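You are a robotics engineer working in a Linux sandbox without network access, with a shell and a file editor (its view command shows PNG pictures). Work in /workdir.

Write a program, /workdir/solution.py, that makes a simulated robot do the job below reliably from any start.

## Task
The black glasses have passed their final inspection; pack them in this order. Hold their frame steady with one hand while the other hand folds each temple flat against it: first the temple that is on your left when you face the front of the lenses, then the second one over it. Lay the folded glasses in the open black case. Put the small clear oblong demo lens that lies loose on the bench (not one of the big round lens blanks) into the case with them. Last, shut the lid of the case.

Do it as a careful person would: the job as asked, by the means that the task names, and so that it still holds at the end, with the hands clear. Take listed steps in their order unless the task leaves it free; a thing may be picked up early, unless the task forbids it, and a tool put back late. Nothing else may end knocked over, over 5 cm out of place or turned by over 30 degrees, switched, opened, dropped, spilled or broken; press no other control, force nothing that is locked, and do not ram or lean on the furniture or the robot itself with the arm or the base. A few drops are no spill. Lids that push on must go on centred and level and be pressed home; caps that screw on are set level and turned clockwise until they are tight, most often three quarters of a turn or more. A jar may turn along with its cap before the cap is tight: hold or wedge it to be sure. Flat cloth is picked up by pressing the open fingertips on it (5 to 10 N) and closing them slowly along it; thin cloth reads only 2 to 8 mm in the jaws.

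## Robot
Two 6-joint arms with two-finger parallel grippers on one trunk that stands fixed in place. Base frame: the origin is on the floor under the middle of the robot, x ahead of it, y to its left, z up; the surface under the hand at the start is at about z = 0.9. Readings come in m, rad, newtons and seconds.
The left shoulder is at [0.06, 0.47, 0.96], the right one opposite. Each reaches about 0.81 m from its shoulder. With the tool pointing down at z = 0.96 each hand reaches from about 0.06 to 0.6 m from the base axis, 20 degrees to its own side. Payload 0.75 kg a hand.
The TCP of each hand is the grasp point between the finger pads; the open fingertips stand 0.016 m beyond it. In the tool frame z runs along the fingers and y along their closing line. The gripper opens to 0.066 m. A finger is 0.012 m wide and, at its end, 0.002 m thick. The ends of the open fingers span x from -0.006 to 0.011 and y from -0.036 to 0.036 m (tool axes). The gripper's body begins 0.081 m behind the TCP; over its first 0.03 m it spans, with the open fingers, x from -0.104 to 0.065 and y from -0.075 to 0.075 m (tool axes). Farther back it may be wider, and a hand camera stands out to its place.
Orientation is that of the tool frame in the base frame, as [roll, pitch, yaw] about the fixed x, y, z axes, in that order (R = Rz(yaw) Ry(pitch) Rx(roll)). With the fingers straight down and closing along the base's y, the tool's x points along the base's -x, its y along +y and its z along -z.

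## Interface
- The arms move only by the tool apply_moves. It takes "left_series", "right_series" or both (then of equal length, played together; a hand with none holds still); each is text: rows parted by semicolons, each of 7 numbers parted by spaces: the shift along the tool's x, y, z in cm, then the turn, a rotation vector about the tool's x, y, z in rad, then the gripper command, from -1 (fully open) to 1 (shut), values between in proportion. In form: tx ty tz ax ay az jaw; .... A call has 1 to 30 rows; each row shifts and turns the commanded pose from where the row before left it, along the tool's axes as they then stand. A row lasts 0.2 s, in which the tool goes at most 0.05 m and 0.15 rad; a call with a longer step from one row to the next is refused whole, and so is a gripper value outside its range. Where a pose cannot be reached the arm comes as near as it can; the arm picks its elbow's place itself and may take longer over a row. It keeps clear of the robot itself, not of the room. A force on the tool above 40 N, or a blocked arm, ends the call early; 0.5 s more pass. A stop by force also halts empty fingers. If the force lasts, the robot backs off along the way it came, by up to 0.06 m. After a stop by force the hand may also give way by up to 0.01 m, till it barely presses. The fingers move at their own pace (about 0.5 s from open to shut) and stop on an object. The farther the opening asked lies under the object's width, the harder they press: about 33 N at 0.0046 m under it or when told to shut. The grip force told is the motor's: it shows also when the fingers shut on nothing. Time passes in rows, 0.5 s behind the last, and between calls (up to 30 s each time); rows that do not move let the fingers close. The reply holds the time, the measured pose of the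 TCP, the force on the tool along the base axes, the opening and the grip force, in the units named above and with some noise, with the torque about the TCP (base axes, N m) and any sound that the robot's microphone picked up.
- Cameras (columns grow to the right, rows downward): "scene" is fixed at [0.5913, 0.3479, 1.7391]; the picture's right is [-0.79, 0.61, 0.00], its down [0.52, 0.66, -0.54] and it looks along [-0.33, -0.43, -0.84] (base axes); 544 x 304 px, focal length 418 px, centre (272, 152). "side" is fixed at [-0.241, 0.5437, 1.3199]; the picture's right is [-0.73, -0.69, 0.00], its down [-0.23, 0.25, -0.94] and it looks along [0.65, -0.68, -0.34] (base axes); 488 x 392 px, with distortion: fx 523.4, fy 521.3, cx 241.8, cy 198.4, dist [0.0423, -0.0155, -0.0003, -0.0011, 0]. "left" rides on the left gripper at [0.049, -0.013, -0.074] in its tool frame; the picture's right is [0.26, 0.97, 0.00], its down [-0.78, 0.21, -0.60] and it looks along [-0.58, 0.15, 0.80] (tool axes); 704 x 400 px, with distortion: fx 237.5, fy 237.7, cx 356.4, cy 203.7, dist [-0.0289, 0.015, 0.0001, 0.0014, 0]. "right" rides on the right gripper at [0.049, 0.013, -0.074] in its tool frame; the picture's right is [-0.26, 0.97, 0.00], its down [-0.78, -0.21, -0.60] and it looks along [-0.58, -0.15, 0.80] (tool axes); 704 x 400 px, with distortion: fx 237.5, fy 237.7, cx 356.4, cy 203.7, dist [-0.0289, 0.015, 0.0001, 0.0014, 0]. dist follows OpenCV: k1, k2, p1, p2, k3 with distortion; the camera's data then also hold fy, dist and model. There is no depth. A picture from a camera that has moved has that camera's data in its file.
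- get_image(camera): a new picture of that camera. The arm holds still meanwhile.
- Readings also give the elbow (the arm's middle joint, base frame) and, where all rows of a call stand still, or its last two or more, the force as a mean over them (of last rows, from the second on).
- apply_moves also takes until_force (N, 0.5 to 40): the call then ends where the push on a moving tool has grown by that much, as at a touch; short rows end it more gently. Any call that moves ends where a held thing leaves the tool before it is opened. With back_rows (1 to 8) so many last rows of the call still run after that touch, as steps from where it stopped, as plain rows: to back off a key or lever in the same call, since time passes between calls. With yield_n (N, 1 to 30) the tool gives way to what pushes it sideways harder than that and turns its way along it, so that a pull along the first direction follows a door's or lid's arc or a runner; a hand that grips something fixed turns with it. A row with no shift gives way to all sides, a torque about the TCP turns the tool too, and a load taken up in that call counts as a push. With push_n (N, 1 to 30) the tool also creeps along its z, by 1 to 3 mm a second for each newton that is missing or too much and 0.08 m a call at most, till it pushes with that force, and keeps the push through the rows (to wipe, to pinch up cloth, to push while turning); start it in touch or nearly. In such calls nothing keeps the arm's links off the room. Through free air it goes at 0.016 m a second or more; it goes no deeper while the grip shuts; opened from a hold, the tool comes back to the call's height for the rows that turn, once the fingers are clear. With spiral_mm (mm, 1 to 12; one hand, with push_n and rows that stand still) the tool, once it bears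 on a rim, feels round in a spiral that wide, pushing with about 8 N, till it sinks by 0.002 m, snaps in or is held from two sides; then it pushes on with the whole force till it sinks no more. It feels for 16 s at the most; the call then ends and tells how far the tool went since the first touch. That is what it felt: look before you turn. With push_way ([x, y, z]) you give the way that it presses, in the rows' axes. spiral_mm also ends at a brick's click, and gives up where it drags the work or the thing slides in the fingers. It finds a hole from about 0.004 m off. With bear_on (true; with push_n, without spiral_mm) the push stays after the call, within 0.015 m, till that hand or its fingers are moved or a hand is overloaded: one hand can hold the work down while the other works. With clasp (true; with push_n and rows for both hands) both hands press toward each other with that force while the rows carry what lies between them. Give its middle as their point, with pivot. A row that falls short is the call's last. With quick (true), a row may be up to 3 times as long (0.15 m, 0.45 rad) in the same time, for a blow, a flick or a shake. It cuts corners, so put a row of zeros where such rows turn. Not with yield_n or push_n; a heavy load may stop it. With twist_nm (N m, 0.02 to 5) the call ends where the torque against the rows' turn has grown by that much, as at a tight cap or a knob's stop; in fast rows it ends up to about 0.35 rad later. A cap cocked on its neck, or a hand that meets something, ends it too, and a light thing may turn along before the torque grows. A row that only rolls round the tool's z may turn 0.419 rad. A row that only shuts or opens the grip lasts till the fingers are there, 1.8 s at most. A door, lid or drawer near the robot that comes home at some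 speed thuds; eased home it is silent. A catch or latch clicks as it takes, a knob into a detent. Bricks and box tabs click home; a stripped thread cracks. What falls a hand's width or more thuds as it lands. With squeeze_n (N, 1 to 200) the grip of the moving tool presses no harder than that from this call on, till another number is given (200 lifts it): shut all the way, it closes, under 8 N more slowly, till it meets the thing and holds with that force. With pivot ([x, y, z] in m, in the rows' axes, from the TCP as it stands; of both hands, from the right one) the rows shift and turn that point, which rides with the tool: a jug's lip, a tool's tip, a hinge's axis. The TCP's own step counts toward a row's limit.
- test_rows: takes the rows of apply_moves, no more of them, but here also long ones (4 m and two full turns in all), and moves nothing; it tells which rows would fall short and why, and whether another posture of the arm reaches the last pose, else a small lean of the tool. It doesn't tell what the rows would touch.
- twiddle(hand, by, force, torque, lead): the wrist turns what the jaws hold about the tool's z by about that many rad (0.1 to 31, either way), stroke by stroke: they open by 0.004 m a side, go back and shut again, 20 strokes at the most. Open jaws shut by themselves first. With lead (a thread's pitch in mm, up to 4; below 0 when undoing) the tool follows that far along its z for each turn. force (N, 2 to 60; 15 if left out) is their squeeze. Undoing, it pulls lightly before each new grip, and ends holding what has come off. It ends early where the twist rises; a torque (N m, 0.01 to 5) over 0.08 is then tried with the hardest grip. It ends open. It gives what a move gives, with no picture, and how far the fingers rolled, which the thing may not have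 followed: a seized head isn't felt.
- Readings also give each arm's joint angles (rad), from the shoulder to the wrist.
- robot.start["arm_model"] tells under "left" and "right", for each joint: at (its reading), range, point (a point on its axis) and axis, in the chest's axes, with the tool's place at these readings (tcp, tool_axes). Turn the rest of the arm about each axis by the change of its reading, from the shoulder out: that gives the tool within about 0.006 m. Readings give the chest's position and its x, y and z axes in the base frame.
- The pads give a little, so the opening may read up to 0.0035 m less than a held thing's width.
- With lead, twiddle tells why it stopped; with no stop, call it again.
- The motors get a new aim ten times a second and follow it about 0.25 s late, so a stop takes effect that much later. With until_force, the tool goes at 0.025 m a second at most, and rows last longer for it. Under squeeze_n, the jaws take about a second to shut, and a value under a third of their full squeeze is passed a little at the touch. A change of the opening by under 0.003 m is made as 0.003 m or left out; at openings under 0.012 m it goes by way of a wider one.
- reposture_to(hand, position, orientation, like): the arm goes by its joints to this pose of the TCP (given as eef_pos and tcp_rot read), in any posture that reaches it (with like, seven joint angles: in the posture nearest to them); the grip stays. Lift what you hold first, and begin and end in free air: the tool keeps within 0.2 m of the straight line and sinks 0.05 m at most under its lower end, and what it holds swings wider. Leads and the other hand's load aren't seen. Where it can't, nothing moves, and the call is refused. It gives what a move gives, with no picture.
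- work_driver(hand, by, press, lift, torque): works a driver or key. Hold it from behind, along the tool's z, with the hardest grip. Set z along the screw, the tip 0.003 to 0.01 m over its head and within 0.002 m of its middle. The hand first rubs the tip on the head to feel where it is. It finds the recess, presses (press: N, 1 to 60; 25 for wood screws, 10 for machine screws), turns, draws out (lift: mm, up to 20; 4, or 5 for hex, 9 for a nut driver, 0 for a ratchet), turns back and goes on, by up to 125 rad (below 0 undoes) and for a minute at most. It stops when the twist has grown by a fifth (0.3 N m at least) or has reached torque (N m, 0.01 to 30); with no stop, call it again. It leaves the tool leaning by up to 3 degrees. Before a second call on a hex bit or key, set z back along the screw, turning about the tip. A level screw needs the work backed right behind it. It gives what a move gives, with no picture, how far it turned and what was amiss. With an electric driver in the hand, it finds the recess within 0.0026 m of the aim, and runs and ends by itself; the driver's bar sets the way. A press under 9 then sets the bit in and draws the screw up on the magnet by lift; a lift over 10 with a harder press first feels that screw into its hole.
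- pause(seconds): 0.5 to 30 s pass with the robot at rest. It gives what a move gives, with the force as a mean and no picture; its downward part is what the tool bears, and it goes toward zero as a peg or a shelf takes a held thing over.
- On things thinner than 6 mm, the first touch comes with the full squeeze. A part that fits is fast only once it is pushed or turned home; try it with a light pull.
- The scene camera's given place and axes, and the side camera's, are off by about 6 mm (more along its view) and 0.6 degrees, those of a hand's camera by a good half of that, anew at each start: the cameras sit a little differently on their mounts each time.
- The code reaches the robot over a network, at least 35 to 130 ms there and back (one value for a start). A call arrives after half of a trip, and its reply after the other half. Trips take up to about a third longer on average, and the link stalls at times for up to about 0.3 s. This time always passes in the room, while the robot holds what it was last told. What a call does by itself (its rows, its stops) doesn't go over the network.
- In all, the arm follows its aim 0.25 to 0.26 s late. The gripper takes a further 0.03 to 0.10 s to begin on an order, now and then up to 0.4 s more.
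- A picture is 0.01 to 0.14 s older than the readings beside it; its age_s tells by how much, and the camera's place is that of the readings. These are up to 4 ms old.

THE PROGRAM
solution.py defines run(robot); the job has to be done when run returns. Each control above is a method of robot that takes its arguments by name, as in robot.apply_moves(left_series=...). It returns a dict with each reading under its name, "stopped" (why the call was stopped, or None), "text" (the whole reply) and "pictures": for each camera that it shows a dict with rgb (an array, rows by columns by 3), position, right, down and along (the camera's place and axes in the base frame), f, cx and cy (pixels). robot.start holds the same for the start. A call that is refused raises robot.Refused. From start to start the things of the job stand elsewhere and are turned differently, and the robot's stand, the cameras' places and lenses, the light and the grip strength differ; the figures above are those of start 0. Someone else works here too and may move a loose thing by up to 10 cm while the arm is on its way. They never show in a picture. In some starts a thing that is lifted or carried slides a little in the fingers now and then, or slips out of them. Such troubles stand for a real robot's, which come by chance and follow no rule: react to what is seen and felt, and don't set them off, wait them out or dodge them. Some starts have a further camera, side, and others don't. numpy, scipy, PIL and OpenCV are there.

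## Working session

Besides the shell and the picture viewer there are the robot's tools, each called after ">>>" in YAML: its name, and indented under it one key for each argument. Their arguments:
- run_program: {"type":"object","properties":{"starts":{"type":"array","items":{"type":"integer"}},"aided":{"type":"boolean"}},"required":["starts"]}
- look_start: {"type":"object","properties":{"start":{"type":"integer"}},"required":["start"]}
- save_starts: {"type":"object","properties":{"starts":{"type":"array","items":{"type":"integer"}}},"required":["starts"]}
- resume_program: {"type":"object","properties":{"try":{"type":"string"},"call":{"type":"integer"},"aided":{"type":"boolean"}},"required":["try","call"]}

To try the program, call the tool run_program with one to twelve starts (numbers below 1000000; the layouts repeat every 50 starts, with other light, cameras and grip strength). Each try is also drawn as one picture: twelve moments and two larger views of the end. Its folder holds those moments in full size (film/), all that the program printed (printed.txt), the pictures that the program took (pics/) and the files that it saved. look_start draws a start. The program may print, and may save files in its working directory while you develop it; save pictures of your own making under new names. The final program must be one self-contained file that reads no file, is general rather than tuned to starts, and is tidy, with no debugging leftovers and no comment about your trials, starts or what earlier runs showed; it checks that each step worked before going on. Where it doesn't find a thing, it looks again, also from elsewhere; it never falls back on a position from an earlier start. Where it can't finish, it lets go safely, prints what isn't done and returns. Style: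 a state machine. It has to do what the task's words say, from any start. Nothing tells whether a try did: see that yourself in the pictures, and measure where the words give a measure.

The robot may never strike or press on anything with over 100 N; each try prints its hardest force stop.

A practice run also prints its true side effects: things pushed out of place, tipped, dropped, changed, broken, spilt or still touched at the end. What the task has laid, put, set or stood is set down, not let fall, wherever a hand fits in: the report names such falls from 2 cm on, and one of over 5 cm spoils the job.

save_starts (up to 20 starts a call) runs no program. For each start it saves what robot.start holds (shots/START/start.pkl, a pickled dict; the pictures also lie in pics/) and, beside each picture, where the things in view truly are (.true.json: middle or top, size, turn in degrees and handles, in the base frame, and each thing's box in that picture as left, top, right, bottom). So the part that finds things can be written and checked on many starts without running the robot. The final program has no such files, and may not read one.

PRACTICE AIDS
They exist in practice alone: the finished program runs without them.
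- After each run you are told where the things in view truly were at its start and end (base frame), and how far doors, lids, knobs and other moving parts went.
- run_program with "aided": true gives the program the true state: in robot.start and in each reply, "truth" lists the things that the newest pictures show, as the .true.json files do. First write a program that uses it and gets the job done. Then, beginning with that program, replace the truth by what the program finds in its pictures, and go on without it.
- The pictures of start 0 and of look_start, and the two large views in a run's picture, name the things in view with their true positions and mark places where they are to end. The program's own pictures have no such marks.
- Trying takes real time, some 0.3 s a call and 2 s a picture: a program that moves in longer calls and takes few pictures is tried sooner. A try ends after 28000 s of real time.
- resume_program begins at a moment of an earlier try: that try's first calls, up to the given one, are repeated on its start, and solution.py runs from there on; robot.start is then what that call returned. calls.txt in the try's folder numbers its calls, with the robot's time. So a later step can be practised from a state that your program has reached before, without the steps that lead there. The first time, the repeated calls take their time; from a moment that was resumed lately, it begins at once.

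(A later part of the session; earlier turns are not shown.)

```bash
cd /workdir; ls; ls dev dev/parts; wc -l dev/parts/*; cat dev/mk.sh; cat dev/parts/p1*; cat dev/parts/p2*
```

```text
__pycache__
dev
pics
runs
shots
solution.py
start0
dev:
V0.pkl
V3.pkl
V8.pkl
apex.py
ba.py
cal.py
common.py
ed.py
errfit.py
fit_case.py
fit_case2.py
fit_gl.py
fit_lens.py
fitg.py
gl0.npy
gl8.npy
gp.npy
grip.py
hull.py
kin.py
lagfit.py
lib.py
m.png
m2.png
mk.sh
ortho_case.py
parts
parts_v0
parts_v1
probe1.py
probe2.py
probe3.py
probe4.py
probe5.py
probe6.py
probe_common.py
room.py
room0.pkl
sheet.py
spy.py
station.py
station2.py
survey_design.py
t_c.py
t_dbg.py
t_fit.py
t_fold.py
t_force.py
t_in.py
t_lid.py
t_lidreach.py
t_map.py
t_pack.py
t_plan.py
t_search.py
t_survey.py
t_survey2.py
t_survey3.py
t_tip.py
tr.sh
vol.py
x_brisk.py
x_lid.py

dev/parts:
p1_geometry.py
p2_arm.py
p3_camera.py
p4_room.py
p5_things.py
p6_planner.py
p7_skills.py
p8_job.py
  123 dev/parts/p1_geometry.py
  239 dev/parts/p2_arm.py
  185 dev/parts/p3_camera.py
   65 dev/parts/p4_room.py
  347 dev/parts/p5_things.py
  424 dev/parts/p6_planner.py
  311 dev/parts/p7_skills.py
  185 dev/parts/p8_job.py
 1879 total
#!/bin/bash
# mk.sh [run call [exp.py]] : traced build;  mk.sh final : the clean program
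cd /workdir/dev
if [ "$1" = final ]; then cat parts/p* > ../solution.py; else cat parts/p* spy.py $3 > ../solution.py; [ -n "$2" ] && echo "RESUME=('$1',$2)" >> ../solution.py; fi
python3 -m py_compile ../solution.py
"""Fold a pair of glasses, pack them and a demo lens into their case, and shut the lid.

The arms first survey the bench and calibrate themselves from those pictures. Each thing is
found by fitting its shape to the hand cameras' pictures, and is fitted again from close by
before and after it is handled. The job itself is the state machine at the end of the file.
"""
import collections
import copy
import enum
import itertools

import cv2
import numpy as np
from numpy import radians as rad
from numpy.linalg import norm
from scipy import ndimage
from scipy.interpolate import CubicSpline
from scipy.spatial import cKDTree
from scipy.spatial.transform import Rotation


class Setback(Exception):
    """A step did not work out; the state machine decides how to go on."""


# ---------------------------------------------------------------- geometry

UP = np.array([0.0, 0.0, 1.0])
DOWN = np.diag([-1.0, 1.0, -1.0])  # tool axes with the fingers straight down
MIRROR = np.diag([1.0, -1, 1, 1])  # from the robot's left side to its right


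def rx(a):
    c, s = np.cos(a), np.sin(a)
    return np.array([[1, 0, 0], [0, c, -s], [0, s, c]])


def ry(a):
    c, s = np.cos(a), np.sin(a)
    return np.array([[c, 0, s], [0, 1, 0], [-s, 0, c]])


def rz(a):
    c, s = np.cos(a), np.sin(a)
    return np.array([[c, -s, 0], [s, c, 0], [0, 0, 1]])


def turn(vector):
    return cv2.Rodrigues(np.array(vector, float))[0]


def turn_of(axes):
    return Rotation.from_matrix(axes[:3, :3]).as_rotvec()


def frame(axes=np.eye(3), origin=(0, 0, 0)):
    pose = np.eye(4)
    pose[:3, :3], pose[:3, 3] = axes, origin
    return pose


def inverse(pose):
    return frame(pose[:3, :3].T, -pose[:3, :3].T @ pose[:3, 3])


def carry(pose, points):
    """Points given in a frame, in the axes that the frame itself is given in."""
    return np.asarray(points) @ pose[:3, :3].T + pose[:3, 3]


def shifted(pose, by):
    return frame(pose[:3, :3], pose[:3, 3] + by)


def backed(pose, by):
    """A tool pose drawn back along the fingers."""
    return shifted(pose, -by * pose[:3, 2])


def about(axes, point):
    """The turn by these axes round a point."""
    return frame(axes, point - axes @ point)


def apart(a, b):
    """Distance and angle between two poses."""
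    return norm(a[:3, 3] - b[:3, 3]), norm(turn_of(a[:3, :3].T @ b[:3, :3]))


def between(a, b, share):
    """The pose that lies some share of the way from a to b."""
    spin = turn_of(a[:3, :3].T @ b[:3, :3])
    return frame(a[:3, :3] @ turn(spin * share), a[:3, 3] + (b[:3, 3] - a[:3, 3]) * share)


def straight(a, b, step, angle=0.1):
    """Poses on the straight way from a (left out) to b."""
    distance, swing = apart(a, b)
    count = int(max(1, np.ceil(distance / step), np.ceil(swing / angle)))
    return [between(a, b, share) for share in np.arange(1, count + 1) / count]


def unit(vectors):
    return vectors / np.maximum(norm(vectors, axis=-1, keepdims=True), 1e-12)


def wrap(angle):
    return (angle + np.pi) % (2 * np.pi) - np.pi


def heading(pose):
    return np.arctan2(pose[1, 0], pose[0, 0])


def curve(knots, count, closed=False):
    """Evenly spaced points on a smooth curve through knots given in millimetres."""
    knots = np.array(knots + knots[:1] if closed else knots, float) / 1000
    spline = CubicSpline(np.linspace(0, 1, len(knots)), knots,
                         bc_type="periodic" if closed else "natural")
    dense = spline(np.linspace(0, 1, 400))
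    run = np.r_[0, np.cumsum(norm(np.diff(dense, axis=0), axis=1))]
    at = np.linspace(0, run[-1], count, endpoint=not closed)
    return np.column_stack([np.interp(at, run, column) for column in dense.T])


# ---------------------------------------------------------------- the arms

UPPER_ARM, UPPER_BEND, FOREARM, HAND = np.hypot(0.3, 0.06), np.arctan2(0.06, 0.3), 0.3, 0.2
TIP = 0.0163  # the fingertips stand this far beyond the TCP
TIPS = np.array([0.003, 0, TIP])  # the point midway between them
WIDEST = 0.066
# Joint ranges used here: inside the hard limits, and away from a straight elbow or wrist.
LOWEST = np.array([-2.9, -1.6, 0.66, -1.9, 0.33, -2.93])
HIGHEST = np.array([2.9, 1.15, 2.9, 1.9, 2.1, 2.93])
FINGER_BALLS = np.array([[0.002, 0.003, 0.009, 0.007], [0.001, 0.006, -0.002, 0.011],
                         [-0.001, 0.009, -0.017, 0.016], [-0.003, 0.012, -0.035, 0.022],
                         [-0.005, 0.015, -0.056, 0.030]])
BODY_BALLS = np.array(
    [[x, y, -0.091, 0.021] for x in (-0.019, 0.011) for y in np.linspace(-0.06, 0.06, 6)]
    + [[0.05, 0.013, -0.077, 0.014], [0.05, -0.013, -0.077, 0.014], [-0.045, 0, -0.108, 0.02],
       [-0.076, 0.008, -0.103, 0.029], [-0.076, -0.008, -0.103, 0.029]]
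    + [[-0.005, 0, z, 0.035] for z in (-0.125, -0.15, -0.175, -0.2)])
FINGERS = 2 * len(FINGER_BALLS)


class Arm:
    """One arm: its kinematics, its calibration, and where it is and is aimed."""

    def __init__(self, side, start):
        self.side = side
        model = start["arm_model"][side]
        self.shoulder = np.add(start["chest position"], model["point"][1])
        self.signs = np.array([-1.0, 1, 1, -1, 1, -1]) if side == "left" else np.ones(6)
        self.zero = np.zeros(6)  # what the true joint angles have over the read ones
        self.take_readings(start)
        self.aim_here()
        self.opening = WIDEST
        self.told_mount = inverse(self.forward(self.read)) @ camera_pose(start["pictures"][side])
        self.mount = self.told_mount

    def take_readings(self, reply):
        axes = Rotation.from_euler("xyz", reply[self.side + "_tcp_rot"]).as_matrix()
        self.read = self.solve(frame(axes, reply[self.side + "_eef_pos"]),
                               np.delete(reply[self.side + "_joint angles"], 2))
        self.width = reply[self.side + "_gripper_width"]

    def aim_here(self):
        """Note that the command now lies where the arm is."""
        self.aim = self.read.copy()
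        self.bias = -self.sag(self.joints)
        self.sense = np.zeros(6)  # the way that each joint last moved

    @property
    def joints(self):
        return self.read + self.zero

    @property
    def pose(self):
        return self.forward(self.joints)

    def chain(self, joints):
        """The elbow's place, the wrist's place and the tool's pose."""
        q = joints * self.signs
        waist = rz(q[0])
        elbow = self.shoulder + (waist @ ry(q[1] + UPPER_BEND))[:, 2] * UPPER_ARM
        axes = waist @ ry(q[1] + q[2])
        wrist = elbow + axes[:, 2] * FOREARM
        axes = axes @ rz(q[3]) @ ry(q[4]) @ rz(q[5])
        return elbow, wrist, frame(axes, wrist + axes[:, 2] * HAND)

    def forward(self, joints):
        return self.chain(joints)[2]

    def solve(self, pose, near=None):
        """Joint angles for a pose; one that is too far off gives a straight elbow."""
        x, y, z = pose[:3, 3] - pose[:3, 2] * HAND - self.shoulder
        out = np.hypot(x, y)
        span = np.hypot(out, z)
        cosine = (UPPER_ARM ** 2 + span ** 2 - FOREARM ** 2) / (2 * UPPER_ARM * span)
        waist = np.arctan2(y, x)
        upper = np.arctan2(out, z) - np.arccos(min(cosine, 1.0))
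        fore = np.arctan2(out - UPPER_ARM * np.sin(upper), z - UPPER_ARM * np.cos(upper))
        w = (rz(waist) @ ry(fore)).T @ pose[:3, :3]
        q = self.signs * [waist, upper - UPPER_BEND, fore - upper + UPPER_BEND,
                          np.arctan2(w[1, 2], w[0, 2]), np.arccos(np.clip(w[2, 2], -1, 1)),
                          np.arctan2(w[2, 1], -w[2, 0])]
        return q if near is None else near + wrap(q - near)

    def in_reach(self, pose):
        """The pose, leant toward the shoulder about the fingertips as far as the reach asks."""
        tips = carry(pose, TIPS)
        axis = unit(np.cross(tips - self.shoulder, UP))
        for angle in rad(np.arange(0, 40, 2)):
            leant = about(turn(axis * angle), tips) @ pose
            if self.solve(leant)[2] > LOWEST[2] + 0.1:
                return leant
        return pose

    def balls(self, joints, width):
        """Balls (x, y, z, radius) that cover the fingers, the hand and the forearm."""
        elbow, wrist, pose = self.chain(joints)
        finger = FINGER_BALLS + [0, width / 2, 0, 0]
        hand = np.vstack([finger, finger * [1, -1, 1, 1], BODY_BALLS])
        hand[:, :3] = carry(pose, hand[:, :3])
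        forearm = [[*(wrist + (elbow - wrist) * t), 0.035] for t in (0.12, 0.25, 0.4, 0.6)]
        return np.vstack([hand, forearm])

    def sag(self, joints):
        """How far the aim has to lead each joint to bear the arm's weight."""
        return rad([0, 0.78 - 3.1 * self.stretch(joints), 0, 0, 0, 0])

    def friction(self, joints):
        """How far the aim has to lead each joint to keep it moving."""
        return rad([0.14, 0.42 + 1.57 * self.stretch(joints), 0.45, 0.26, 0.28, 0.32])

    @staticmethod
    def stretch(joints):
        return UPPER_ARM * np.sin(joints[1] + UPPER_BEND) + FOREARM * np.sin(joints[1] + joints[2])

    def aims_for(self, path):
        """Aims that make the soft joints follow a path of true joint angles."""
        aims, last = [], self.joints
        for joints in path:
            moved = np.abs(joints - last) > 0.0015
            self.sense = np.where(moved, np.sign(joints - last), self.sense)
            last = np.where(moved, joints, last)
            aims.append(joints - self.zero + self.bias + self.sag(joints)
                        + self.sense * self.friction(joints))
        return aims

    def learn_lag(self, weight):
        lag = self.aim - self.read - self.sag(self.joints) - self.sense * self.friction(self.joints)
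        self.bias += weight * (lag - self.bias)

    def row(self, aim):
        """The text of the row that takes the command on to this aim."""
        step = inverse(self.forward(self.aim)) @ self.forward(aim)
        self.aim = aim
        numbers = [*step[:3, 3] * 100, *turn_of(step), 1 - 2 * self.opening / WIDEST]
        return " ".join(f"{number:.5f}" for number in numbers)

    def swing(self, a, b, step=0.03, angle=0.11):
        """Joint angles from a (left out) to b, all joints moving evenly."""
        distance, swing = apart(self.forward(a), self.forward(b))
        count = int(max(1, np.ceil(distance / step), np.ceil(swing / angle),
                        np.ceil(np.abs(b - a).max() / (1.4 * angle))))
        return [a + (b - a) * t for t in np.arange(1, count + 1) / count]


def leeway(joints):
    """How far the nearest joint is from the end of its range."""
    return min((joints - LOWEST).min(), (HIGHEST - joints).min())


def gap(balls, others):
    """The least distance between two sets of balls."""
    between = norm(balls[:, None, :3] - others[None, :, :3], axis=2)
    return (between - balls[:, None, 3] - others[None, :, 3]).min()


class Body:
    """The robot: moves its arms and takes pictures."""

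    def __init__(self, robot):
        self.robot = robot
        self.left, self.right = Arm("left", robot.start), Arm("right", robot.start)
        self.arms = (self.left, self.right)
        self.clicked = False  # whether a catch has been heard

    def other(self, arm):
        return self.right if arm is self.left else self.left

    def send(self, aims, rest=0, **options):
        """Lead each arm's command through its list of aims, and then hold still for some rows."""
        steps = {arm: [] for arm in aims}
        for arm, targets in aims.items():
            for a, b in zip([arm.aim] + targets, targets):
                steps[arm] += arm.swing(a, b, 0.046, 0.14)
        count = max(len(row) for row in steps.values()) + rest
        for first in range(0, count, 30):
            numbers = range(first, min(count, first + 30))
            series = {arm.side + "_series": ";".join(arm.row(row[min(k, len(row) - 1)]) for k in numbers)
                      for arm, row in steps.items()}
            reply = self.robot.apply_moves(**series, **options)
            self.clicked |= "heard: click" in reply["text"]
            for arm in self.arms:
                arm.take_readings(reply)
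            if reply["stopped"] or any(np.abs(arm.aim - arm.read).max() > 0.12 for arm in aims):
                for arm in aims:
                    arm.aim_here()
                raise Setback(f"a move was cut short: {reply['stopped']}")

    def follow(self, paths, free=True, rest=1):
        """Move arms along paths of true joint angles; free tells that they end in free air."""
        self.send({arm: arm.aims_for(path) for arm, path in paths.items()}, rest)
        if free:
            for arm in paths:
                arm.learn_lag(0.6)

    def settle(self, arm, joints, within):
        """Work off what friction has left between the hand and where it should be."""
        goal = arm.forward(joints)
        before = None
        for _ in range(5):
            distance, angle = apart(arm.pose, goal)
            if distance + 0.02 * angle < within:
                break
            error = joints - arm.joints
            off = np.abs(error) * [0.5, 0.5, 0.35, 0.2, 0.2, 0.03] > 0.3 * within
            back = off & (np.sign(error) != arm.sense)
            stuck = np.zeros(6) if before is None else np.abs(arm.read - before) < 0.2 * np.abs(error)
            slack = np.sign(error) * arm.friction(joints) * np.where(back, 1.7, 0.15 * stuck)
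            arm.sense = np.where(off, np.sign(error), arm.sense)
            before = arm.read
            self.send({arm: [arm.aim + off * (error + slack)]}, rest=1)
        arm.learn_lag(0.6)

    def glide(self, arm, poses, step=0.02, within=None, free=True):
        """Take the tool through poses in straight lines."""
        way = []
        for a, b in zip([arm.pose] + poses, poses):
            way += straight(a, b, step, 5 * step)
        path = [arm.solve(pose) for pose in way]
        if min(leeway(joints) for joints in path) < -0.09:
            raise Setback(f"the {arm.side} arm cannot go that way")
        self.follow({arm: path}, free)
        if within:
            self.settle(arm, path[-1], within)

    def jaws(self, arm, opening, squeeze=200):
        """Open or shut the fingers and wait till they stand."""
        arm.opening = min(opening, WIDEST)
        for _ in range(4):
            before = arm.width
            self.send({arm: [arm.aim]}, rest=1, squeeze_n=squeeze)
            if min(abs(arm.width - before), abs(arm.width - arm.opening)) < 0.001:
                break

    def look(self, arm):
        picture = self.robot.get_image(camera=arm.side)["pictures"][arm.side]
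        arm.read = arm.solve(camera_pose(picture) @ inverse(arm.told_mount), arm.read)
        return View(picture, arm, self.other(arm))
```

```bash
cd /workdir/dev; cat parts/p3* parts/p4*
```

```text
# ---------------------------------------------------------------- pictures

# Convex parts of a finger, as seen from the hand's camera: x, y beyond its inner tip, z.
FINGER_PARTS = [
    np.array([[-0.003, 0, TIP], [0.008, 0, TIP], [0.008, 0.002, TIP], [-0.003, 0.002, TIP],
              [-0.028, 0.003, -0.04], [0.019, 0.003, -0.04], [0.019, 0.024, -0.04], [-0.028, 0.024, -0.04]]),
    np.array([[x, y, z] for y in (0.003, 0.027) for x, z in
              ((-0.028, -0.04), (0.018, -0.037), (0.026, -0.046), (0.027, -0.056), (0.018, -0.072),
               (-0.036, -0.072))])]


def camera_pose(picture):
    u, _, v = np.linalg.svd(np.column_stack([picture["right"], picture["down"], picture["along"]]))
    return frame(u @ v, picture["position"])


def sample(image, pixels):
    """Values of a float image at fractional pixels; NaN outside it."""
    flat = pixels.reshape(-1, 2).astype(np.float32)
    padded = np.pad(flat, ((0, 256 - len(flat) % 256), (0, 0))).reshape(-1, 256, 2)
    values = cv2.remap(image, padded, None, cv2.INTER_LINEAR, borderValue=np.nan)
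    return values.ravel()[:len(flat)].reshape(pixels.shape[:-1])


def fixed(pixels):
    """Pixels in the fixed-point form that OpenCV draws with shift=3."""
    return np.round(np.clip(pixels, -4000, 4000) * 8).astype(np.int32)


class View:
    """A hand camera's picture, with the pose that it was truly taken from."""

    def __init__(self, picture, arm, other):
        self.rgb = np.ascontiguousarray(picture["rgb"][..., :3])
        self.focal = np.array([picture["f"], picture.get("fy", picture["f"])])
        self.centre = np.array([picture["cx"], picture["cy"]])
        self.bend = np.array(picture.get("dist", np.zeros(5)), float)
        self.arm, self.read, self.width = arm, arm.read, arm.width
        self.other = (other, other.read, other.width)
        self.place()

    def place(self):
        """Set the pose from the arm's calibration, and mark what the two hands hide."""
        self.tool = self.arm.forward(self.read + self.arm.zero)
        self.pose = self.tool @ self.arm.mount
        hidden = np.zeros(self.rgb.shape[:2], np.uint8)
        for part, side in itertools.product(FINGER_PARTS, (-1, 1)):
            corners = carry(self.tool, (part + [0, self.width / 2, 0]) * [1, side, 1])
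            cv2.fillConvexPoly(hidden, cv2.convexHull(fixed(self.project(corners))), 1, shift=3)
        other, read, width = self.other
        balls = other.balls(read + other.zero, width)
        centres = carry(inverse(self.pose), balls[:, :3])
        coarse = np.mgrid[2:hidden.shape[0]:4, 2:hidden.shape[1]:4][::-1]
        nearest = self.rays(coarse.reshape(2, -1).T) @ centres.T
        struck = ((nearest > 0) & ((centres ** 2).sum(1) - nearest ** 2 < balls[:, 3] ** 2)).any(1)
        hidden |= cv2.resize(struck.reshape(coarse.shape[1:]).astype(np.uint8), hidden.shape[::-1])
        self.hidden = cv2.dilate(hidden, np.ones((5, 5), np.uint8)) > 0
        self.layers = {}

    def from_frame(self, pose):
        """The same view, with its place told in another frame."""
        twin = copy.copy(self)
        twin.pose = inverse(pose) @ self.pose
        return twin

    def depth(self, points):
        return (points - self.pose[:3, 3]) @ self.pose[:3, 2]

    def project(self, points, pose=None):
        pose = self.pose if pose is None else pose
        seen = (points - pose[:3, 3]) @ pose[:3, :3]
        flat = seen[..., :2] / np.maximum(seen[..., 2:], 1e-3)
        x, y = flat[..., 0], flat[..., 1]
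        r = np.minimum(x * x + y * y, 3.5)
        k1, k2, p1, p2, k3 = self.bend
        gain = 1 + r * (k1 + r * (k2 + r * k3))
        tangential = np.clip([2 * p1 * x * y + p2 * (r + 2 * x * x), p1 * (r + 2 * y * y) + 2 * p2 * x * y], -0.1, 0.1)
        return np.stack([x * gain + tangential[0], y * gain + tangential[1]], -1) * self.focal + self.centre

    def rays(self, pixels):
        """Unit directions of pixels, in the camera's axes."""
        lens = np.array([[self.focal[0], 0, self.centre[0]], [0, self.focal[1], self.centre[1]], [0, 0, 1]])
        flat = cv2.undistortPoints(np.reshape(pixels, (-1, 1, 2)).astype(float), lens, self.bend)[:, 0]
        return unit(np.column_stack([flat, np.ones(len(flat))]))

    def layer(self, cue):
        """The picture filtered by a cue, NaN where the hands hide it."""
        if cue not in self.layers:
            self.layers[cue] = np.where(self.hidden, np.nan, cue(self)).astype(np.float32)
        return self.layers[cue]

    def sees(self, points):
        return np.isfinite(sample(self.layer(green), self.project(points))) & (self.depth(points) > 0.02)


# ---------------------------------------------------------------- self-calibration

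# Spread of the joints' zeros, the camera's place and the camera's turn, for one arm.
CALIBRATION_SPREAD = np.r_[rad([0.9, 0.4, 0.4, 2.5, 2.5, 2.5]), [0.004] * 3, rad([0.4] * 3)]


def features(view):
    grey = cv2.cvtColor(view.rgb, cv2.COLOR_RGB2GRAY)
    allowed = 1 - cv2.dilate(view.hidden.astype(np.uint8), np.ones((15, 15), np.uint8))
    sift = cv2.SIFT_create(contrastThreshold=0.012, enable_precise_upscale=True)
    points, looks = sift.detectAndCompute((255 * (grey / 255) ** 0.7).astype(np.uint8), allowed)
    if len(points) < 2:
        return np.zeros((0, 3)), np.zeros((0, 128))
    return view.rays([point.pt for point in points]), np.sqrt(looks / looks.sum(1, keepdims=True))


def matches(views):
    """Rows of (view, view, ray, ray) for the features that two views share."""
    found = [features(view) for view in views]
    rows = [np.zeros((0, 8))]
    for (i, (rays_i, looks_i)), (j, (rays_j, looks_j)) in itertools.combinations(enumerate(found), 2):
        if len(rays_i) and len(rays_j):
            unlike = np.sqrt(np.maximum(0, 2 - 2 * looks_i @ looks_j.T))
            best, two = unlike.argmin(1), np.sort(unlike, 1)[:, :2]
            keep = (two[:, 0] < 0.8 * two[:, 1]) & (unlike.argmin(0)[best] == np.arange(len(best)))
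            rows.append(np.column_stack([np.tile([i, j], (keep.sum(), 1)), rays_i[keep], rays_j[best[keep]]]))
    return np.vstack(rows)


def fingertips(views):
    """Pixels of the two open fingers' outermost corners: the fingers stay dark in all views."""
    view = views[0]
    lightest = np.max([v.rgb[..., 1] for v in views], 0).astype(np.float32)
    lightest = cv2.resize(lightest, None, fx=4, fy=4, interpolation=cv2.INTER_LINEAR)
    tips = []
    for side in (-1, 1):
        corner = np.array([0.008, side * (view.width / 2 + 0.0003), TIP])
        u, v = np.round(view.project(corner, view.arm.told_mount) * 4).astype(int)
        left, top = u - 240, max(v - 200, 0)
        patch = lightest[top:v + 320, left:u + 240]
        dark = patch < (np.percentile(patch, 5) + np.percentile(patch, 80)) / 2
        _, labels, stats, _ = cv2.connectedComponentsWithStats(dark.astype(np.uint8))
        rows, columns = np.nonzero(labels == 1 + stats[1:, cv2.CC_STAT_AREA].argmax())
        k = np.argmin(rows + 0.7 * side * columns)
        tips.append((corner, (np.array([columns[k] + left, rows[k] + top]) + 0.5) / 4 - 0.5))
    return tips


def calibrate(arms, views):
    """Find the joints' true zeros and the cameras' true mounts; returns how many matches agree."""
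    tips = {arm: [view for view in views if view.arm is arm and view.width > WIDEST - 0.003] for arm in arms}
    tips = {arm: (group[0], fingertips(group)) for arm, group in tips.items()}
    shared = matches(views)
    pairs = shared[:, :2].astype(int)

    def split(guess):
        return {arm: (part[:6], arm.told_mount @ frame(turn(part[9:]), part[6:9]))
                for arm, part in zip(arms, guess.reshape(2, 12))}

    def misfit(guess):
        parts = split(guess)
        poses = np.array([v.arm.forward(v.read + parts[v.arm][0]) @ parts[v.arm][1] for v in views])
        a = np.einsum("nij,nj->ni", poses[pairs[:, 0], :3, :3], shared[:, 2:5])
        b = np.einsum("nij,nj->ni", poses[pairs[:, 1], :3, :3], shared[:, 5:8])
        base = poses[pairs[:, 1], :3, 3] - poses[pairs[:, 0], :3, 3]
        across_a, across_b = np.cross(base, a), np.cross(base, b)
        skew = (across_a * b).sum(1) / np.sqrt((across_a ** 2 + across_b ** 2).sum(1) + 1e-12)
        off = [view.project(corner, parts[arm][1]) - pixel
               for arm, (view, corners) in tips.items() for corner, pixel in corners]
        return np.concatenate([skew * views[0].focal[0], *off])

    guess, spread = np.zeros(24), np.tile(CALIBRATION_SPREAD, 2)
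    for scale in (14, 10, 7, 5, 3.5, 2.5, 1.7, 1.2, 0.9, 0.7, 0.6, 0.6, 0.6):
        error = misfit(guess)
        slopes = np.array([(misfit(guess + 1e-5 * axis) - error) / 1e-5 for axis in np.eye(24)])
        weight = 1 / (1.5 * scale * (1 + (error / scale) ** 2)) ** 2
        weight[len(pairs):] = 1 / 0.6 ** 2
        guess -= np.linalg.solve((slopes * weight) @ slopes.T + np.diag(spread ** -2),
                                 (slopes * weight) @ error + guess / spread ** 2)
    for arm, (zero, mount) in split(guess).items():
        arm.zero, arm.mount = zero, mount
    for view in views:
        view.place()
    return int((np.abs(misfit(guess)[:len(pairs)]) < 1).sum())


def green(view):
    return view.rgb[..., 1]


# ---------------------------------------------------------------- the bench and what stands on it

BENCH = 0.9


def yellowness(view):
    rgb = cv2.GaussianBlur(view.rgb.astype(np.float32), (0, 0), 1.5) + 4
    return np.log(rgb[..., 0] / rgb[..., 2])


def floor_plan(xs, ys, z):
    """A grid of points at one height."""
    return np.stack(np.meshgrid(xs, ys, [z], indexing="ij"), -1)[:, :, 0]


class Room:
    """A height map: space is free where a camera has looked through it at the bare bench."""

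    CELL, TALL = 0.01, 0.32
    XS, YS = np.arange(0.05, 0.85, CELL), np.arange(-0.7, 0.7, CELL)

    def __init__(self, views):
        self.plan = floor_plan(self.XS, self.YS, BENCH)
        work = self.plan[(np.abs(self.plan[..., 0] - 0.38) < 0.12) & (np.abs(self.plan[..., 1]) < 0.4)]
        self.shade = {}
        for arm in {view.arm for view in views}:
            seen = np.hstack([[sample(view.layer(cue), view.project(work)) for cue in (yellowness, green)]
                              for view in views if view.arm is arm])
            seen = seen[:, seen[1] > 0.6 * np.nanpercentile(seen[1], 80)]
            self.shade[arm] = np.percentile(seen[0], 60), np.median(seen[1])
        height = np.full(self.plan.shape[:2], self.TALL)
        for view, z in itertools.product(views, np.arange(0, self.TALL, self.CELL)):
            points = self.plan[height > z] + z * UP
            free = (sample(view.layer(self.bare), view.project(points)) > 0.99) & (view.depth(points) > 0.02)
            height[height > z] = np.where(free, z, height[height > z])
        self.edge = self.XS[np.argmax((height[:, np.abs(self.YS) < 0.25] == 0).mean(1) > 0.5)]
        self.height = ndimage.grey_closing(ndimage.grey_opening(height, 2), 3)
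        self.height[self.XS < self.edge + 0.05] = 0
        self.leave_out([])

    def bare(self, view):
        """1 where the picture shows the bench itself."""
        yellow, light = self.shade[view.arm]
        like = (np.abs(yellowness(view) - yellow - 0.01) < 0.075) & (green(view) > 0.4 * light)
        return cv2.erode(like.astype(np.uint8), np.ones((5, 5), np.uint8))

    def leave_out(self, things):
        """Take things whose shape is known off the map, and work out the distances to the rest."""
        for thing in things:
            off = cKDTree(thing.points()[:, :2]).query(self.plan[..., :2])[0]
            self.height[(off < 0.025) & (self.height < 0.13) | (off < 0.015) & (self.height < self.TALL)] = 0
        solid = self.height[..., None] > np.arange(0.015, 0.45, self.CELL)
        self.distance = ndimage.distance_transform_edt(~solid, self.CELL)

    def clearance(self, balls):
        """How far each ball is from what stands on the bench."""
        cells = (balls[:, :3] - [self.XS[0], self.YS[0], BENCH + 0.015]) / self.CELL
        return ndimage.map_coordinates(self.distance, cells.T, order=1, mode="nearest") - balls[:, 3]

    def bears(self, points):
        """Whether there is empty bench under all these points."""
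        i, j = np.round((points[:, :2] - [self.XS[0], self.YS[0]]) / self.CELL).astype(int).T
        return points[:, 0].min() > self.edge + 0.025 and self.height[i, j].max() < 0.015
```

```bash
cd /workdir/dev; cat parts/p5*
```

```text
# ---------------------------------------------------------------- the things, and fitting them to pictures

class Thing:
    """A known shape with a pose and hinge angles. In the pictures, its cue is lower than around it."""

    def __init__(self, pose, angles=()):
        self.pose, self.angles = pose, np.array(angles, float)
        self.support, self.probes = 0.0, 0

    @property
    def merit(self):
        return (self.support - 0.2) * self.probes

    @property
    def seen(self):
        return self.support > self.CONVINCING and self.probes > 30

    @property
    def ready(self):
        """Whether it can go into the case as it is."""
        return True

    def points(self):
        return carry(self.pose, self.shape())

    def middle(self):
        return self.points().mean(0)

    def off(self, other):
        """How far this outline lies from another one."""
        return np.percentile(cKDTree(other.points()).query(self.points())[0], 90)

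    def shapes(self, any_way=False):
        """The ways that it is likely to lie on the bench, or else all that it can."""
        return [self.lying(np.eye(3), BENCH)]

    def wires(self):
        """The points that show as lines."""
        return self.points()

    @classmethod
    def lines(cls, view):
        """How much each pixel looks like a line of this thing."""
        cue = cv2.GaussianBlur(cls.cue(view).astype(np.float32), (0, 0), 0.7)
        dip = cv2.morphologyEx(cue, cv2.MORPH_BLACKHAT, np.ones((cls.LINE, cls.LINE), np.uint8))
        return cls.strength(dip, cue + dip)

    @classmethod
    def strength(cls, step, around):
        """From 0 to 1: how clear an edge a step in the cue makes; less will do in the shade."""
        return np.minimum(step / np.minimum(cls.CONTRAST, 0.3 * np.abs(around) + 5), 1)

    def changed(self, by):
        """A copy that is shifted, turned about its middle and bent at its hinges."""
        pose = frame(turn(by[3:6]) @ self.pose[:3, :3], self.pose[:3, 3] + by[:3])
        return type(self)(pose, self.angles + by[6:])

    def placed(self, pose):
        return type(self)(pose, self.angles)

    def bent(self, angles):
        return type(self)(self.pose, angles)

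    def lying(self, axes, level):
        """A copy with these axes that rests on a surface, over the origin."""
        lowest = (self.shape() @ axes[2]).min() - self.SKIN
        return self.placed(frame(axes, [0, 0, level - lowest]))

    def wire_edges(self, view, pixels, strands, girth):
        """Both edges of thin parts: point numbers, outward normals, half widths in pixels."""
        index = np.concatenate(strands)
        along = unit(np.vstack([np.gradient(pixels[strand], axis=0) for strand in strands]))
        normal = along[:, ::-1] * [1, -1]
        across = normal @ view.pose[:3, :2].T @ self.pose[:3, :3]
        half = norm(across * girth, axis=1) * view.focal[0] / np.maximum(view.depth(self.points()[index]), 0.02)
        return np.tile(index, 2), np.vstack([normal, -normal]), np.tile(half, 2)

    def feel(self, view, shifts):
        """For the shape's edges in view: how well the picture shows an edge at each sideways shift."""
        points = self.points()
        pixels = view.project(points)
        index, normal, half = self.edges(view, pixels)
        seen = view.sees(points[index])
        index, normal, half = index[seen], normal[seen], half[seen, None]

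        def profile(offset):
            at = pixels[index, None] + normal[:, None] * (shifts + offset)[..., None]
            return sample(view.layer(self.cue), at)

        inner = np.where(half > 0, np.maximum(half - 1.3, 0), -1.3)
        around = profile(half + 1.3)
        step = np.maximum(np.nan_to_num(around - profile(inner)), 0)
        crest = (step / (ndimage.maximum_filter1d(step, 9, axis=1) + 1e-6)) ** 4
        return index, normal, self.strength(step, np.nan_to_num(around)) ** 2 * crest

    def settle(self, views, spread, tries):
        """The best of several fits, begun from poses scattered within the spread."""
        scatter = np.random.default_rng(0).normal(size=(tries, len(spread))) * np.sign(np.arange(tries))[:, None]
        return best(self.changed(by * spread).fit(views, spread, 10) for by in scatter)

    def judge(self, views):
        """Count the edges that are in view, and the share that the pictures bear out beyond chance."""
        edges = np.vstack([self.feel(view, np.arange(-8, 8.1, 0.5))[2] for view in views])
        inside, on, outside = (edges[:, first:first + 7].max(1).sum() for first in (2, 13, 24))
        self.support, self.probes = (on - min(inside, outside)) / (len(edges) + 5), len(edges)
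        return self

    def fit(self, views, spread, reach=14):
        """The thing moved, within a spread for each freedom, until its edges lie on those pictured."""
        spread = np.array(spread, float)
        by = np.zeros(len(spread))
        for span in (reach, max(reach / 2, 5), 4):
            shifts = np.arange(-span, span + 0.1, 0.5)
            now = self.changed(by)
            nudged = np.array([self.changed(by + nudge).points() for nudge in np.diag(spread * 0.01)])
            slopes, edges = [], []
            for view in views:
                index, normal, edge = now.feel(view, shifts)
                moved = view.project(nudged[:, index]) - view.project(now.points()[index])
                slopes.append((moved * normal).sum(2).T / 0.01)
                edges.append(edge)
            slopes, edges = np.vstack(slopes), np.vstack(edges)
            step = np.zeros(len(spread))
            for blur in np.geomspace(span / 2, span / 6, 14):
                pull = edges * np.exp(-0.5 * ((shifts - (slopes @ step)[:, None]) / blur) ** 2)
                total = pull.sum(1) + 1e-9
                weighted = slopes.T * (total / (total + 0.6) / (1.5 + 0.5 * blur ** 2))
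                step = np.linalg.solve(weighted @ slopes + np.eye(len(spread)),
                                       weighted @ (pull @ shifts / total) - by / spread)
            by = by + step * spread
        return self.changed(by).judge(views)


def mirrored(points):
    return points * [-1, 1, 1]


class Glasses(Thing):
    """x runs along the front, y toward the temples' ends, z away from the brow line."""

    NAME, CONTRAST, LINE, CONVINCING, SKIN = "glasses", 40, 17, 0.42, 0.002
    RESTING = [0.006, 0.006, 0.003, 0.02, 0.02, 0.08, 0.01, 0.01]
    PACKED = [0.005, 0.005, 0.003, 0.06, 0.06, 0.08, 0.003, 0.003]
    HELD = [0.0004, 0.001, 0.0004, 0.015, 0.005, 0.015, 0.02, 0.02]  # these two in the tool's axes
    SLID = [0.004, 0.001, 0.005, 0.015, 0.08, 0.015, 0.01, 0.01]
    AS_FOUND, FOLDED = [0, 0], rad([89, 85])  # the second temple comes to rest on the first
    RIM = curve([[9.7, -10.6], [12.2, 1.4], [15.8, 12.4], [25.4, 17.0], [39.4, 16.7], [55.5, 15.5],
                 [62.7, 6.9], [65.4, -5.8], [64.0, -14.2], [49.6, -16.5], [35.2, -15.9], [18.5, -15.6]], 32, True)
    RIM = np.column_stack([RIM[:, 0], 1.642 * RIM[:, 0] ** 2 + 0.0135 * RIM[:, 1] - 0.0066, RIM[:, 1]])
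    BRIDGE = np.array([[x, -0.0065, -0.0122] for x in (-0.004, 0, 0.004)])
    TEMPLE = curve([[70.0, 5.9, -12.4], [71.4, 30.4, -12.9], [72.4, 54.5, -13.5], [72.3, 81.1, -14.2],
                    [70.0, 103.5, -13.8], [68.0, 115.3, -9.9], [65.3, 130.1, -2.4], [62.7, 143.1, 5.2]], 24)
    HINGE = np.array([0.067, 0.0055, -0.013])
    STRANDS = np.split(np.arange(115), [32, 64, 67, 91])
    LINKS = np.concatenate([strand[:-1] for strand in STRANDS])
    GIRTH = np.array([[2.45, 2.4, 2.45]] * 64 + [[5.5, 2.4, 5.5]] * 3
                     + 2 * [[2.4, 2.4, height] for height in (5.2, 4.0, 3.5) for _ in range(8)]) / 1000

    @staticmethod
    def cue(view):
        return 2.0 * view.rgb[..., 1] - view.rgb[..., 0]

    @property
    def ready(self):
        return self.folded(0) and self.folded(1)

    def folded(self, temple):
        return self.angles[temple] > self.FOLDED[temple] - rad(5)

    def swung(self, temple, angle):
        return self.bent(np.where(np.arange(2) == temple, angle, self.angles))

    def temple_shown(self, view, temple):
        """The angle of a temple that a view bears out best; 0 where it does not show the temple."""
        shifts = np.arange(-4, 4.1, 0.5)

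        def gain(angle):
            index, _, edges = self.swung(temple, angle).feel(view, shifts)
            hits = (edges * np.exp(-0.5 * (shifts / 2.5) ** 2)).max(1)[np.isin(index, self.STRANDS[3 + temple])]
            return (hits - 0.3).sum()

        angle = max(np.arange(0, self.FOLDED[temple] + 0.005, rad(0.5)), key=gain)
        return angle if gain(angle) > 2 else 0.0

    def shape(self):
        first, second = (carry(about(rz(angle), self.HINGE), self.TEMPLE) for angle in self.angles)
        return np.vstack([mirrored(self.RIM), self.RIM, self.BRIDGE, mirrored(first), second])

    def edges(self, view, pixels):
        """The edges of the wires, where they do not run into one another."""
        index, normal, half = self.wire_edges(view, pixels, self.STRANDS, self.GIRTH)
        beside = pixels[index] + normal * (half[:, None] + 2)
        first, run = pixels[self.LINKS], pixels[self.LINKS + 1] - pixels[self.LINKS]
        along = np.clip(((beside[:, None] - first) * run).sum(2) / ((run ** 2).sum(1) + 1e-9), 0, 1)
        free = (norm(beside[:, None] - first - along[..., None] * run, axis=2) > half[self.LINKS] + 0.5).all(1)
        return index[free], normal[free], half[free]


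class Lens(Thing):
    """The demo lens; only its pale edge shows. x runs along it."""

    NAME, CONTRAST, LINE, CONVINCING, SKIN = "demo lens", 12, 7, 0.37, 0.0025
    RESTING = [0.005, 0.005, 0.002, 0.015, 0.015, 0.15]
    PACKED = [0.006, 0.006, 0.005, 0.3, 0.3, 0.2]
    HELD = [0.0002, 0.0002, 0.0002, 0.01, 0.01, 0.01]
    SLID = [0.006, 0.002, 0.003, 0.1, 0.3, 0.2]
    AS_FOUND = []
    HALF = [[25.3, 0, 0], [24.3, 9.1, 0], [13.6, 15.3, 0], [0, 15.7, 0], [-13.6, 15.3, 0], [-24.3, 9.1, 0]]
    EDGE = curve(HALF + [[-x, -y, z] for x, y, z in HALF], 40, True)

    @staticmethod
    def cue(view):
        return view.rgb[..., 0] - 2.0 * view.rgb[..., 2]

    def shape(self):
        return self.EDGE

    def edges(self, view, pixels):
        return self.wire_edges(view, pixels, [np.arange(len(self.EDGE))], 0.0007)


class Case(Thing):
    """Two shells. x runs along them, y toward the hinge; the origin is halfway up the lower one."""

    NAME, CONTRAST, LINE, CONVINCING, SKIN = "case", 30, 17, 0.4, 0.0
    RESTING = [0.006, 0.006, 0.003, 0.015, 0.015, 0.08, 0.04]
    HALF = [[24.4, -34.5], [45.7, -35.7], [64.4, -32.4], [79.5, -23.5], [85, -11.1], [85.5, 1], [83.7, 12.9],
            [75, 24], [59.4, 30.9], [40.4, 33.8]]
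    RIM = curve([[0, -32.6]] + HALF + [[0, 34.6]] + [[-x, y] for x, y in HALF[::-1]], 56, True)
    FLAP = (RIM[:, 1] > 0) & (np.abs(RIM[:, 0]) < 0.042)  # the lining covers the rim at the hinge
    HINGE = np.array([0, 0.038, 0.015])
    FLOOR, OPEN = -0.012, rad(138)
    AS_FOUND = [OPEN]
    PUSHED = [0.01, 0.01, 0.0005, 0.005, 0.005, 0.12, 0.06]
    # Rings of each shell: height from the rim, and the share of the rim's length and width.
    BASE = [(0, 1, 1), (-0.005, 1.01, 1.03), (-0.016, 1.005, 0.99), (-0.026, 0.945, 0.9), (-0.03, 0.85, 0.6)]
    LID = [(0, 1, 1.01), (0.0065, 1, 1.01), (0.014, 0.96, 0.94), (0.017, 0.82, 0.66), (0.0185, 0.5, 0.3)]
    cue = staticmethod(green)

    def shell(self, rings):
        return np.vstack([np.column_stack([self.RIM * [x, y], np.full(len(self.RIM), self.HINGE[2] + z)])
                          for z, x, y in rings])

    def shape(self):
        return np.vstack([self.shell(self.BASE), carry(about(rx(-self.angles[0]), self.HINGE), self.shell(self.LID))])

    def shapes(self, any_way=False):
        tipped = self.bent([self.OPEN]).lying(rx(self.OPEN - np.pi), BENCH)
        angles = np.linspace(0, self.OPEN, 7) if any_way else self.angles
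        return [self.bent([angle]).lying(np.eye(3), BENCH) for angle in angles] + [tipped]

    @property
    def tipped(self):
        return self.pose[2, 2] < np.cos(rad(15))

    def standing(self, angle, shift=0.0):
        """The case rolled onto its bottom and shifted along its y, with the lid at an angle."""
        heel = np.array([0, 0.028, self.FLOOR])
        stood = self.bent([0.0]).lying(rz(heading(self.pose)), BENCH).pose
        by = carry(self.pose, heel) - carry(stood, heel - [0, shift, 0])
        return Case(shifted(stood, by * [1, 1, 0]), [angle])

    def lid_frames(self, goal, count):
        """The frames of the lid on its way to where it is on another case."""
        return [between(self.pose, goal.pose, share) @ about(rx(-angle), self.HINGE) for share, angle in
                zip(np.linspace(0, 1, count), np.linspace(self.angles[0], goal.angles[0], count))]

    def holds(self, thing):
        """Whether a thing lies within the lower shell, low enough for the lid to shut."""
        inside = carry(inverse(self.pose), thing.points())
        rim = self.RIM.astype(np.float32)
        out = max(-cv2.pointPolygonTest(rim, (x, y), True) for x, y, _ in inside)
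        return out < 0.004 and inside[:, 2].max() < self.HINGE[2] + 0.017

    def wires(self):
        return self.points().reshape(2, -1, 3)[:, :len(self.RIM)].reshape(-1, 3)

    def edges(self, view, pixels):
        """The outline of the two shells, and the inner edge of each rim that the camera looks into."""
        points = self.points()
        shells = np.split(np.arange(len(points)), 2)
        rims = [shell[:len(self.RIM)] for shell in shells]
        shells = [shell[view.depth(points[shell]) > 0.02] for shell in shells]
        found = [(np.zeros(0, int), np.zeros((0, 2)), np.zeros(0))]
        if min(map(len, shells)) < 60:
            return found[0]
        hulls = [shell[cv2.convexHull(pixels[shell].astype(np.float32), returnPoints=False)[:, 0]] for shell in shells]
        for own, other, rim, shell in zip(hulls, hulls[::-1], rims, shells):
            def outward(loop):
                normal = unit(np.roll(pixels[loop], -1, 0) - np.roll(pixels[loop], 1, 0))[:, ::-1] * [1, -1]
                return normal * np.sign((normal * (pixels[loop] - pixels[loop].mean(0))).sum())

            def beyond(loop):
                cover = pixels[other].astype(np.float32)
                return np.array([-cv2.pointPolygonTest(cover, tuple(p), True) for p in pixels[loop]])

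            shown = beyond(own) > 0
            found.append((own[shown], outward(own)[shown], np.zeros(shown.sum())))
            middle = points[rim].mean(0)
            if unit(middle - points[shell].mean(0)) @ unit(view.pose[:3, 3] - middle) > 0.35:
                half = 0.0012 * view.focal[0] / np.maximum(view.depth(points[rim]), 0.02)
                shown = (beyond(rim) > 2) & ~self.FLAP
                found.append((rim[shown], -outward(rim)[shown], half[shown]))
        return [np.concatenate(column) for column in zip(*found)]


def best(things):
    return max(things, key=lambda thing: thing.merit)


def search(shapes, views, middle, reach, count=5):
    """The best fit of these shapes, which stand over the origin, within reach of a place."""
    cell, rung = 0.003, 0.004
    xs, ys = (np.arange(at - far, at + far, cell) for at, far in zip(middle, np.broadcast_to(reach, 2)))
    rim = int(0.17 / cell)
    slices, peaks = {}, []

    def evidence(height):
        if height not in slices:
            plan = floor_plan(xs[0] + cell * np.arange(-rim, len(xs) + rim),
                              ys[0] + cell * np.arange(-rim, len(ys) + rim), height * rung)
            seen = np.array([np.where(view.depth(plan) > 0.02,
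                                      sample(view.layer(shapes[0].lines), view.project(plan)), np.nan)
                             for view in views])
            mean = (np.nansum(seen, 0) / (np.isfinite(seen).sum(0) + 1)).astype(np.float32)
            slices[height] = cv2.GaussianBlur(mean, (0, 0), 0.7) - cv2.GaussianBlur(mean, (0, 0), 3)
        return slices[height]

    yaws = np.arange(72) * np.pi / 36
    for shape in shapes:
        score = np.zeros((len(yaws), len(xs), len(ys)), np.float32)
        for layer, yaw in zip(score, yaws):
            cells = np.round(shape.wires() @ rz(yaw).T / [cell, cell, rung]).astype(int) + [rim, rim, 0]
            for i, j, height in cells:
                layer += evidence(height)[i:i + len(xs), j:j + len(ys)]
        tops = np.argwhere(score == ndimage.maximum_filter(score, 7, mode=("wrap", "nearest", "nearest")))
        for k, i, j in tops[np.argsort(-score[tuple(tops.T)])[:count]]:
            peaks.append(shape.placed(frame(rz(yaws[k]), [xs[i], ys[j], 0]) @ shape.pose))

    def rank(fit):
        thing, height = fit
        resting = np.exp(-((thing.pose[2, 3] - height) / 0.018) ** 2)
        return (thing.support * resting - thing.CONVINCING) * np.sqrt(thing.probes) if thing.probes > 30 else -np.inf

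    return max(((thing.fit(views, thing.RESTING, 8), thing.pose[2, 3]) for thing in peaks), key=rank)[0]
```

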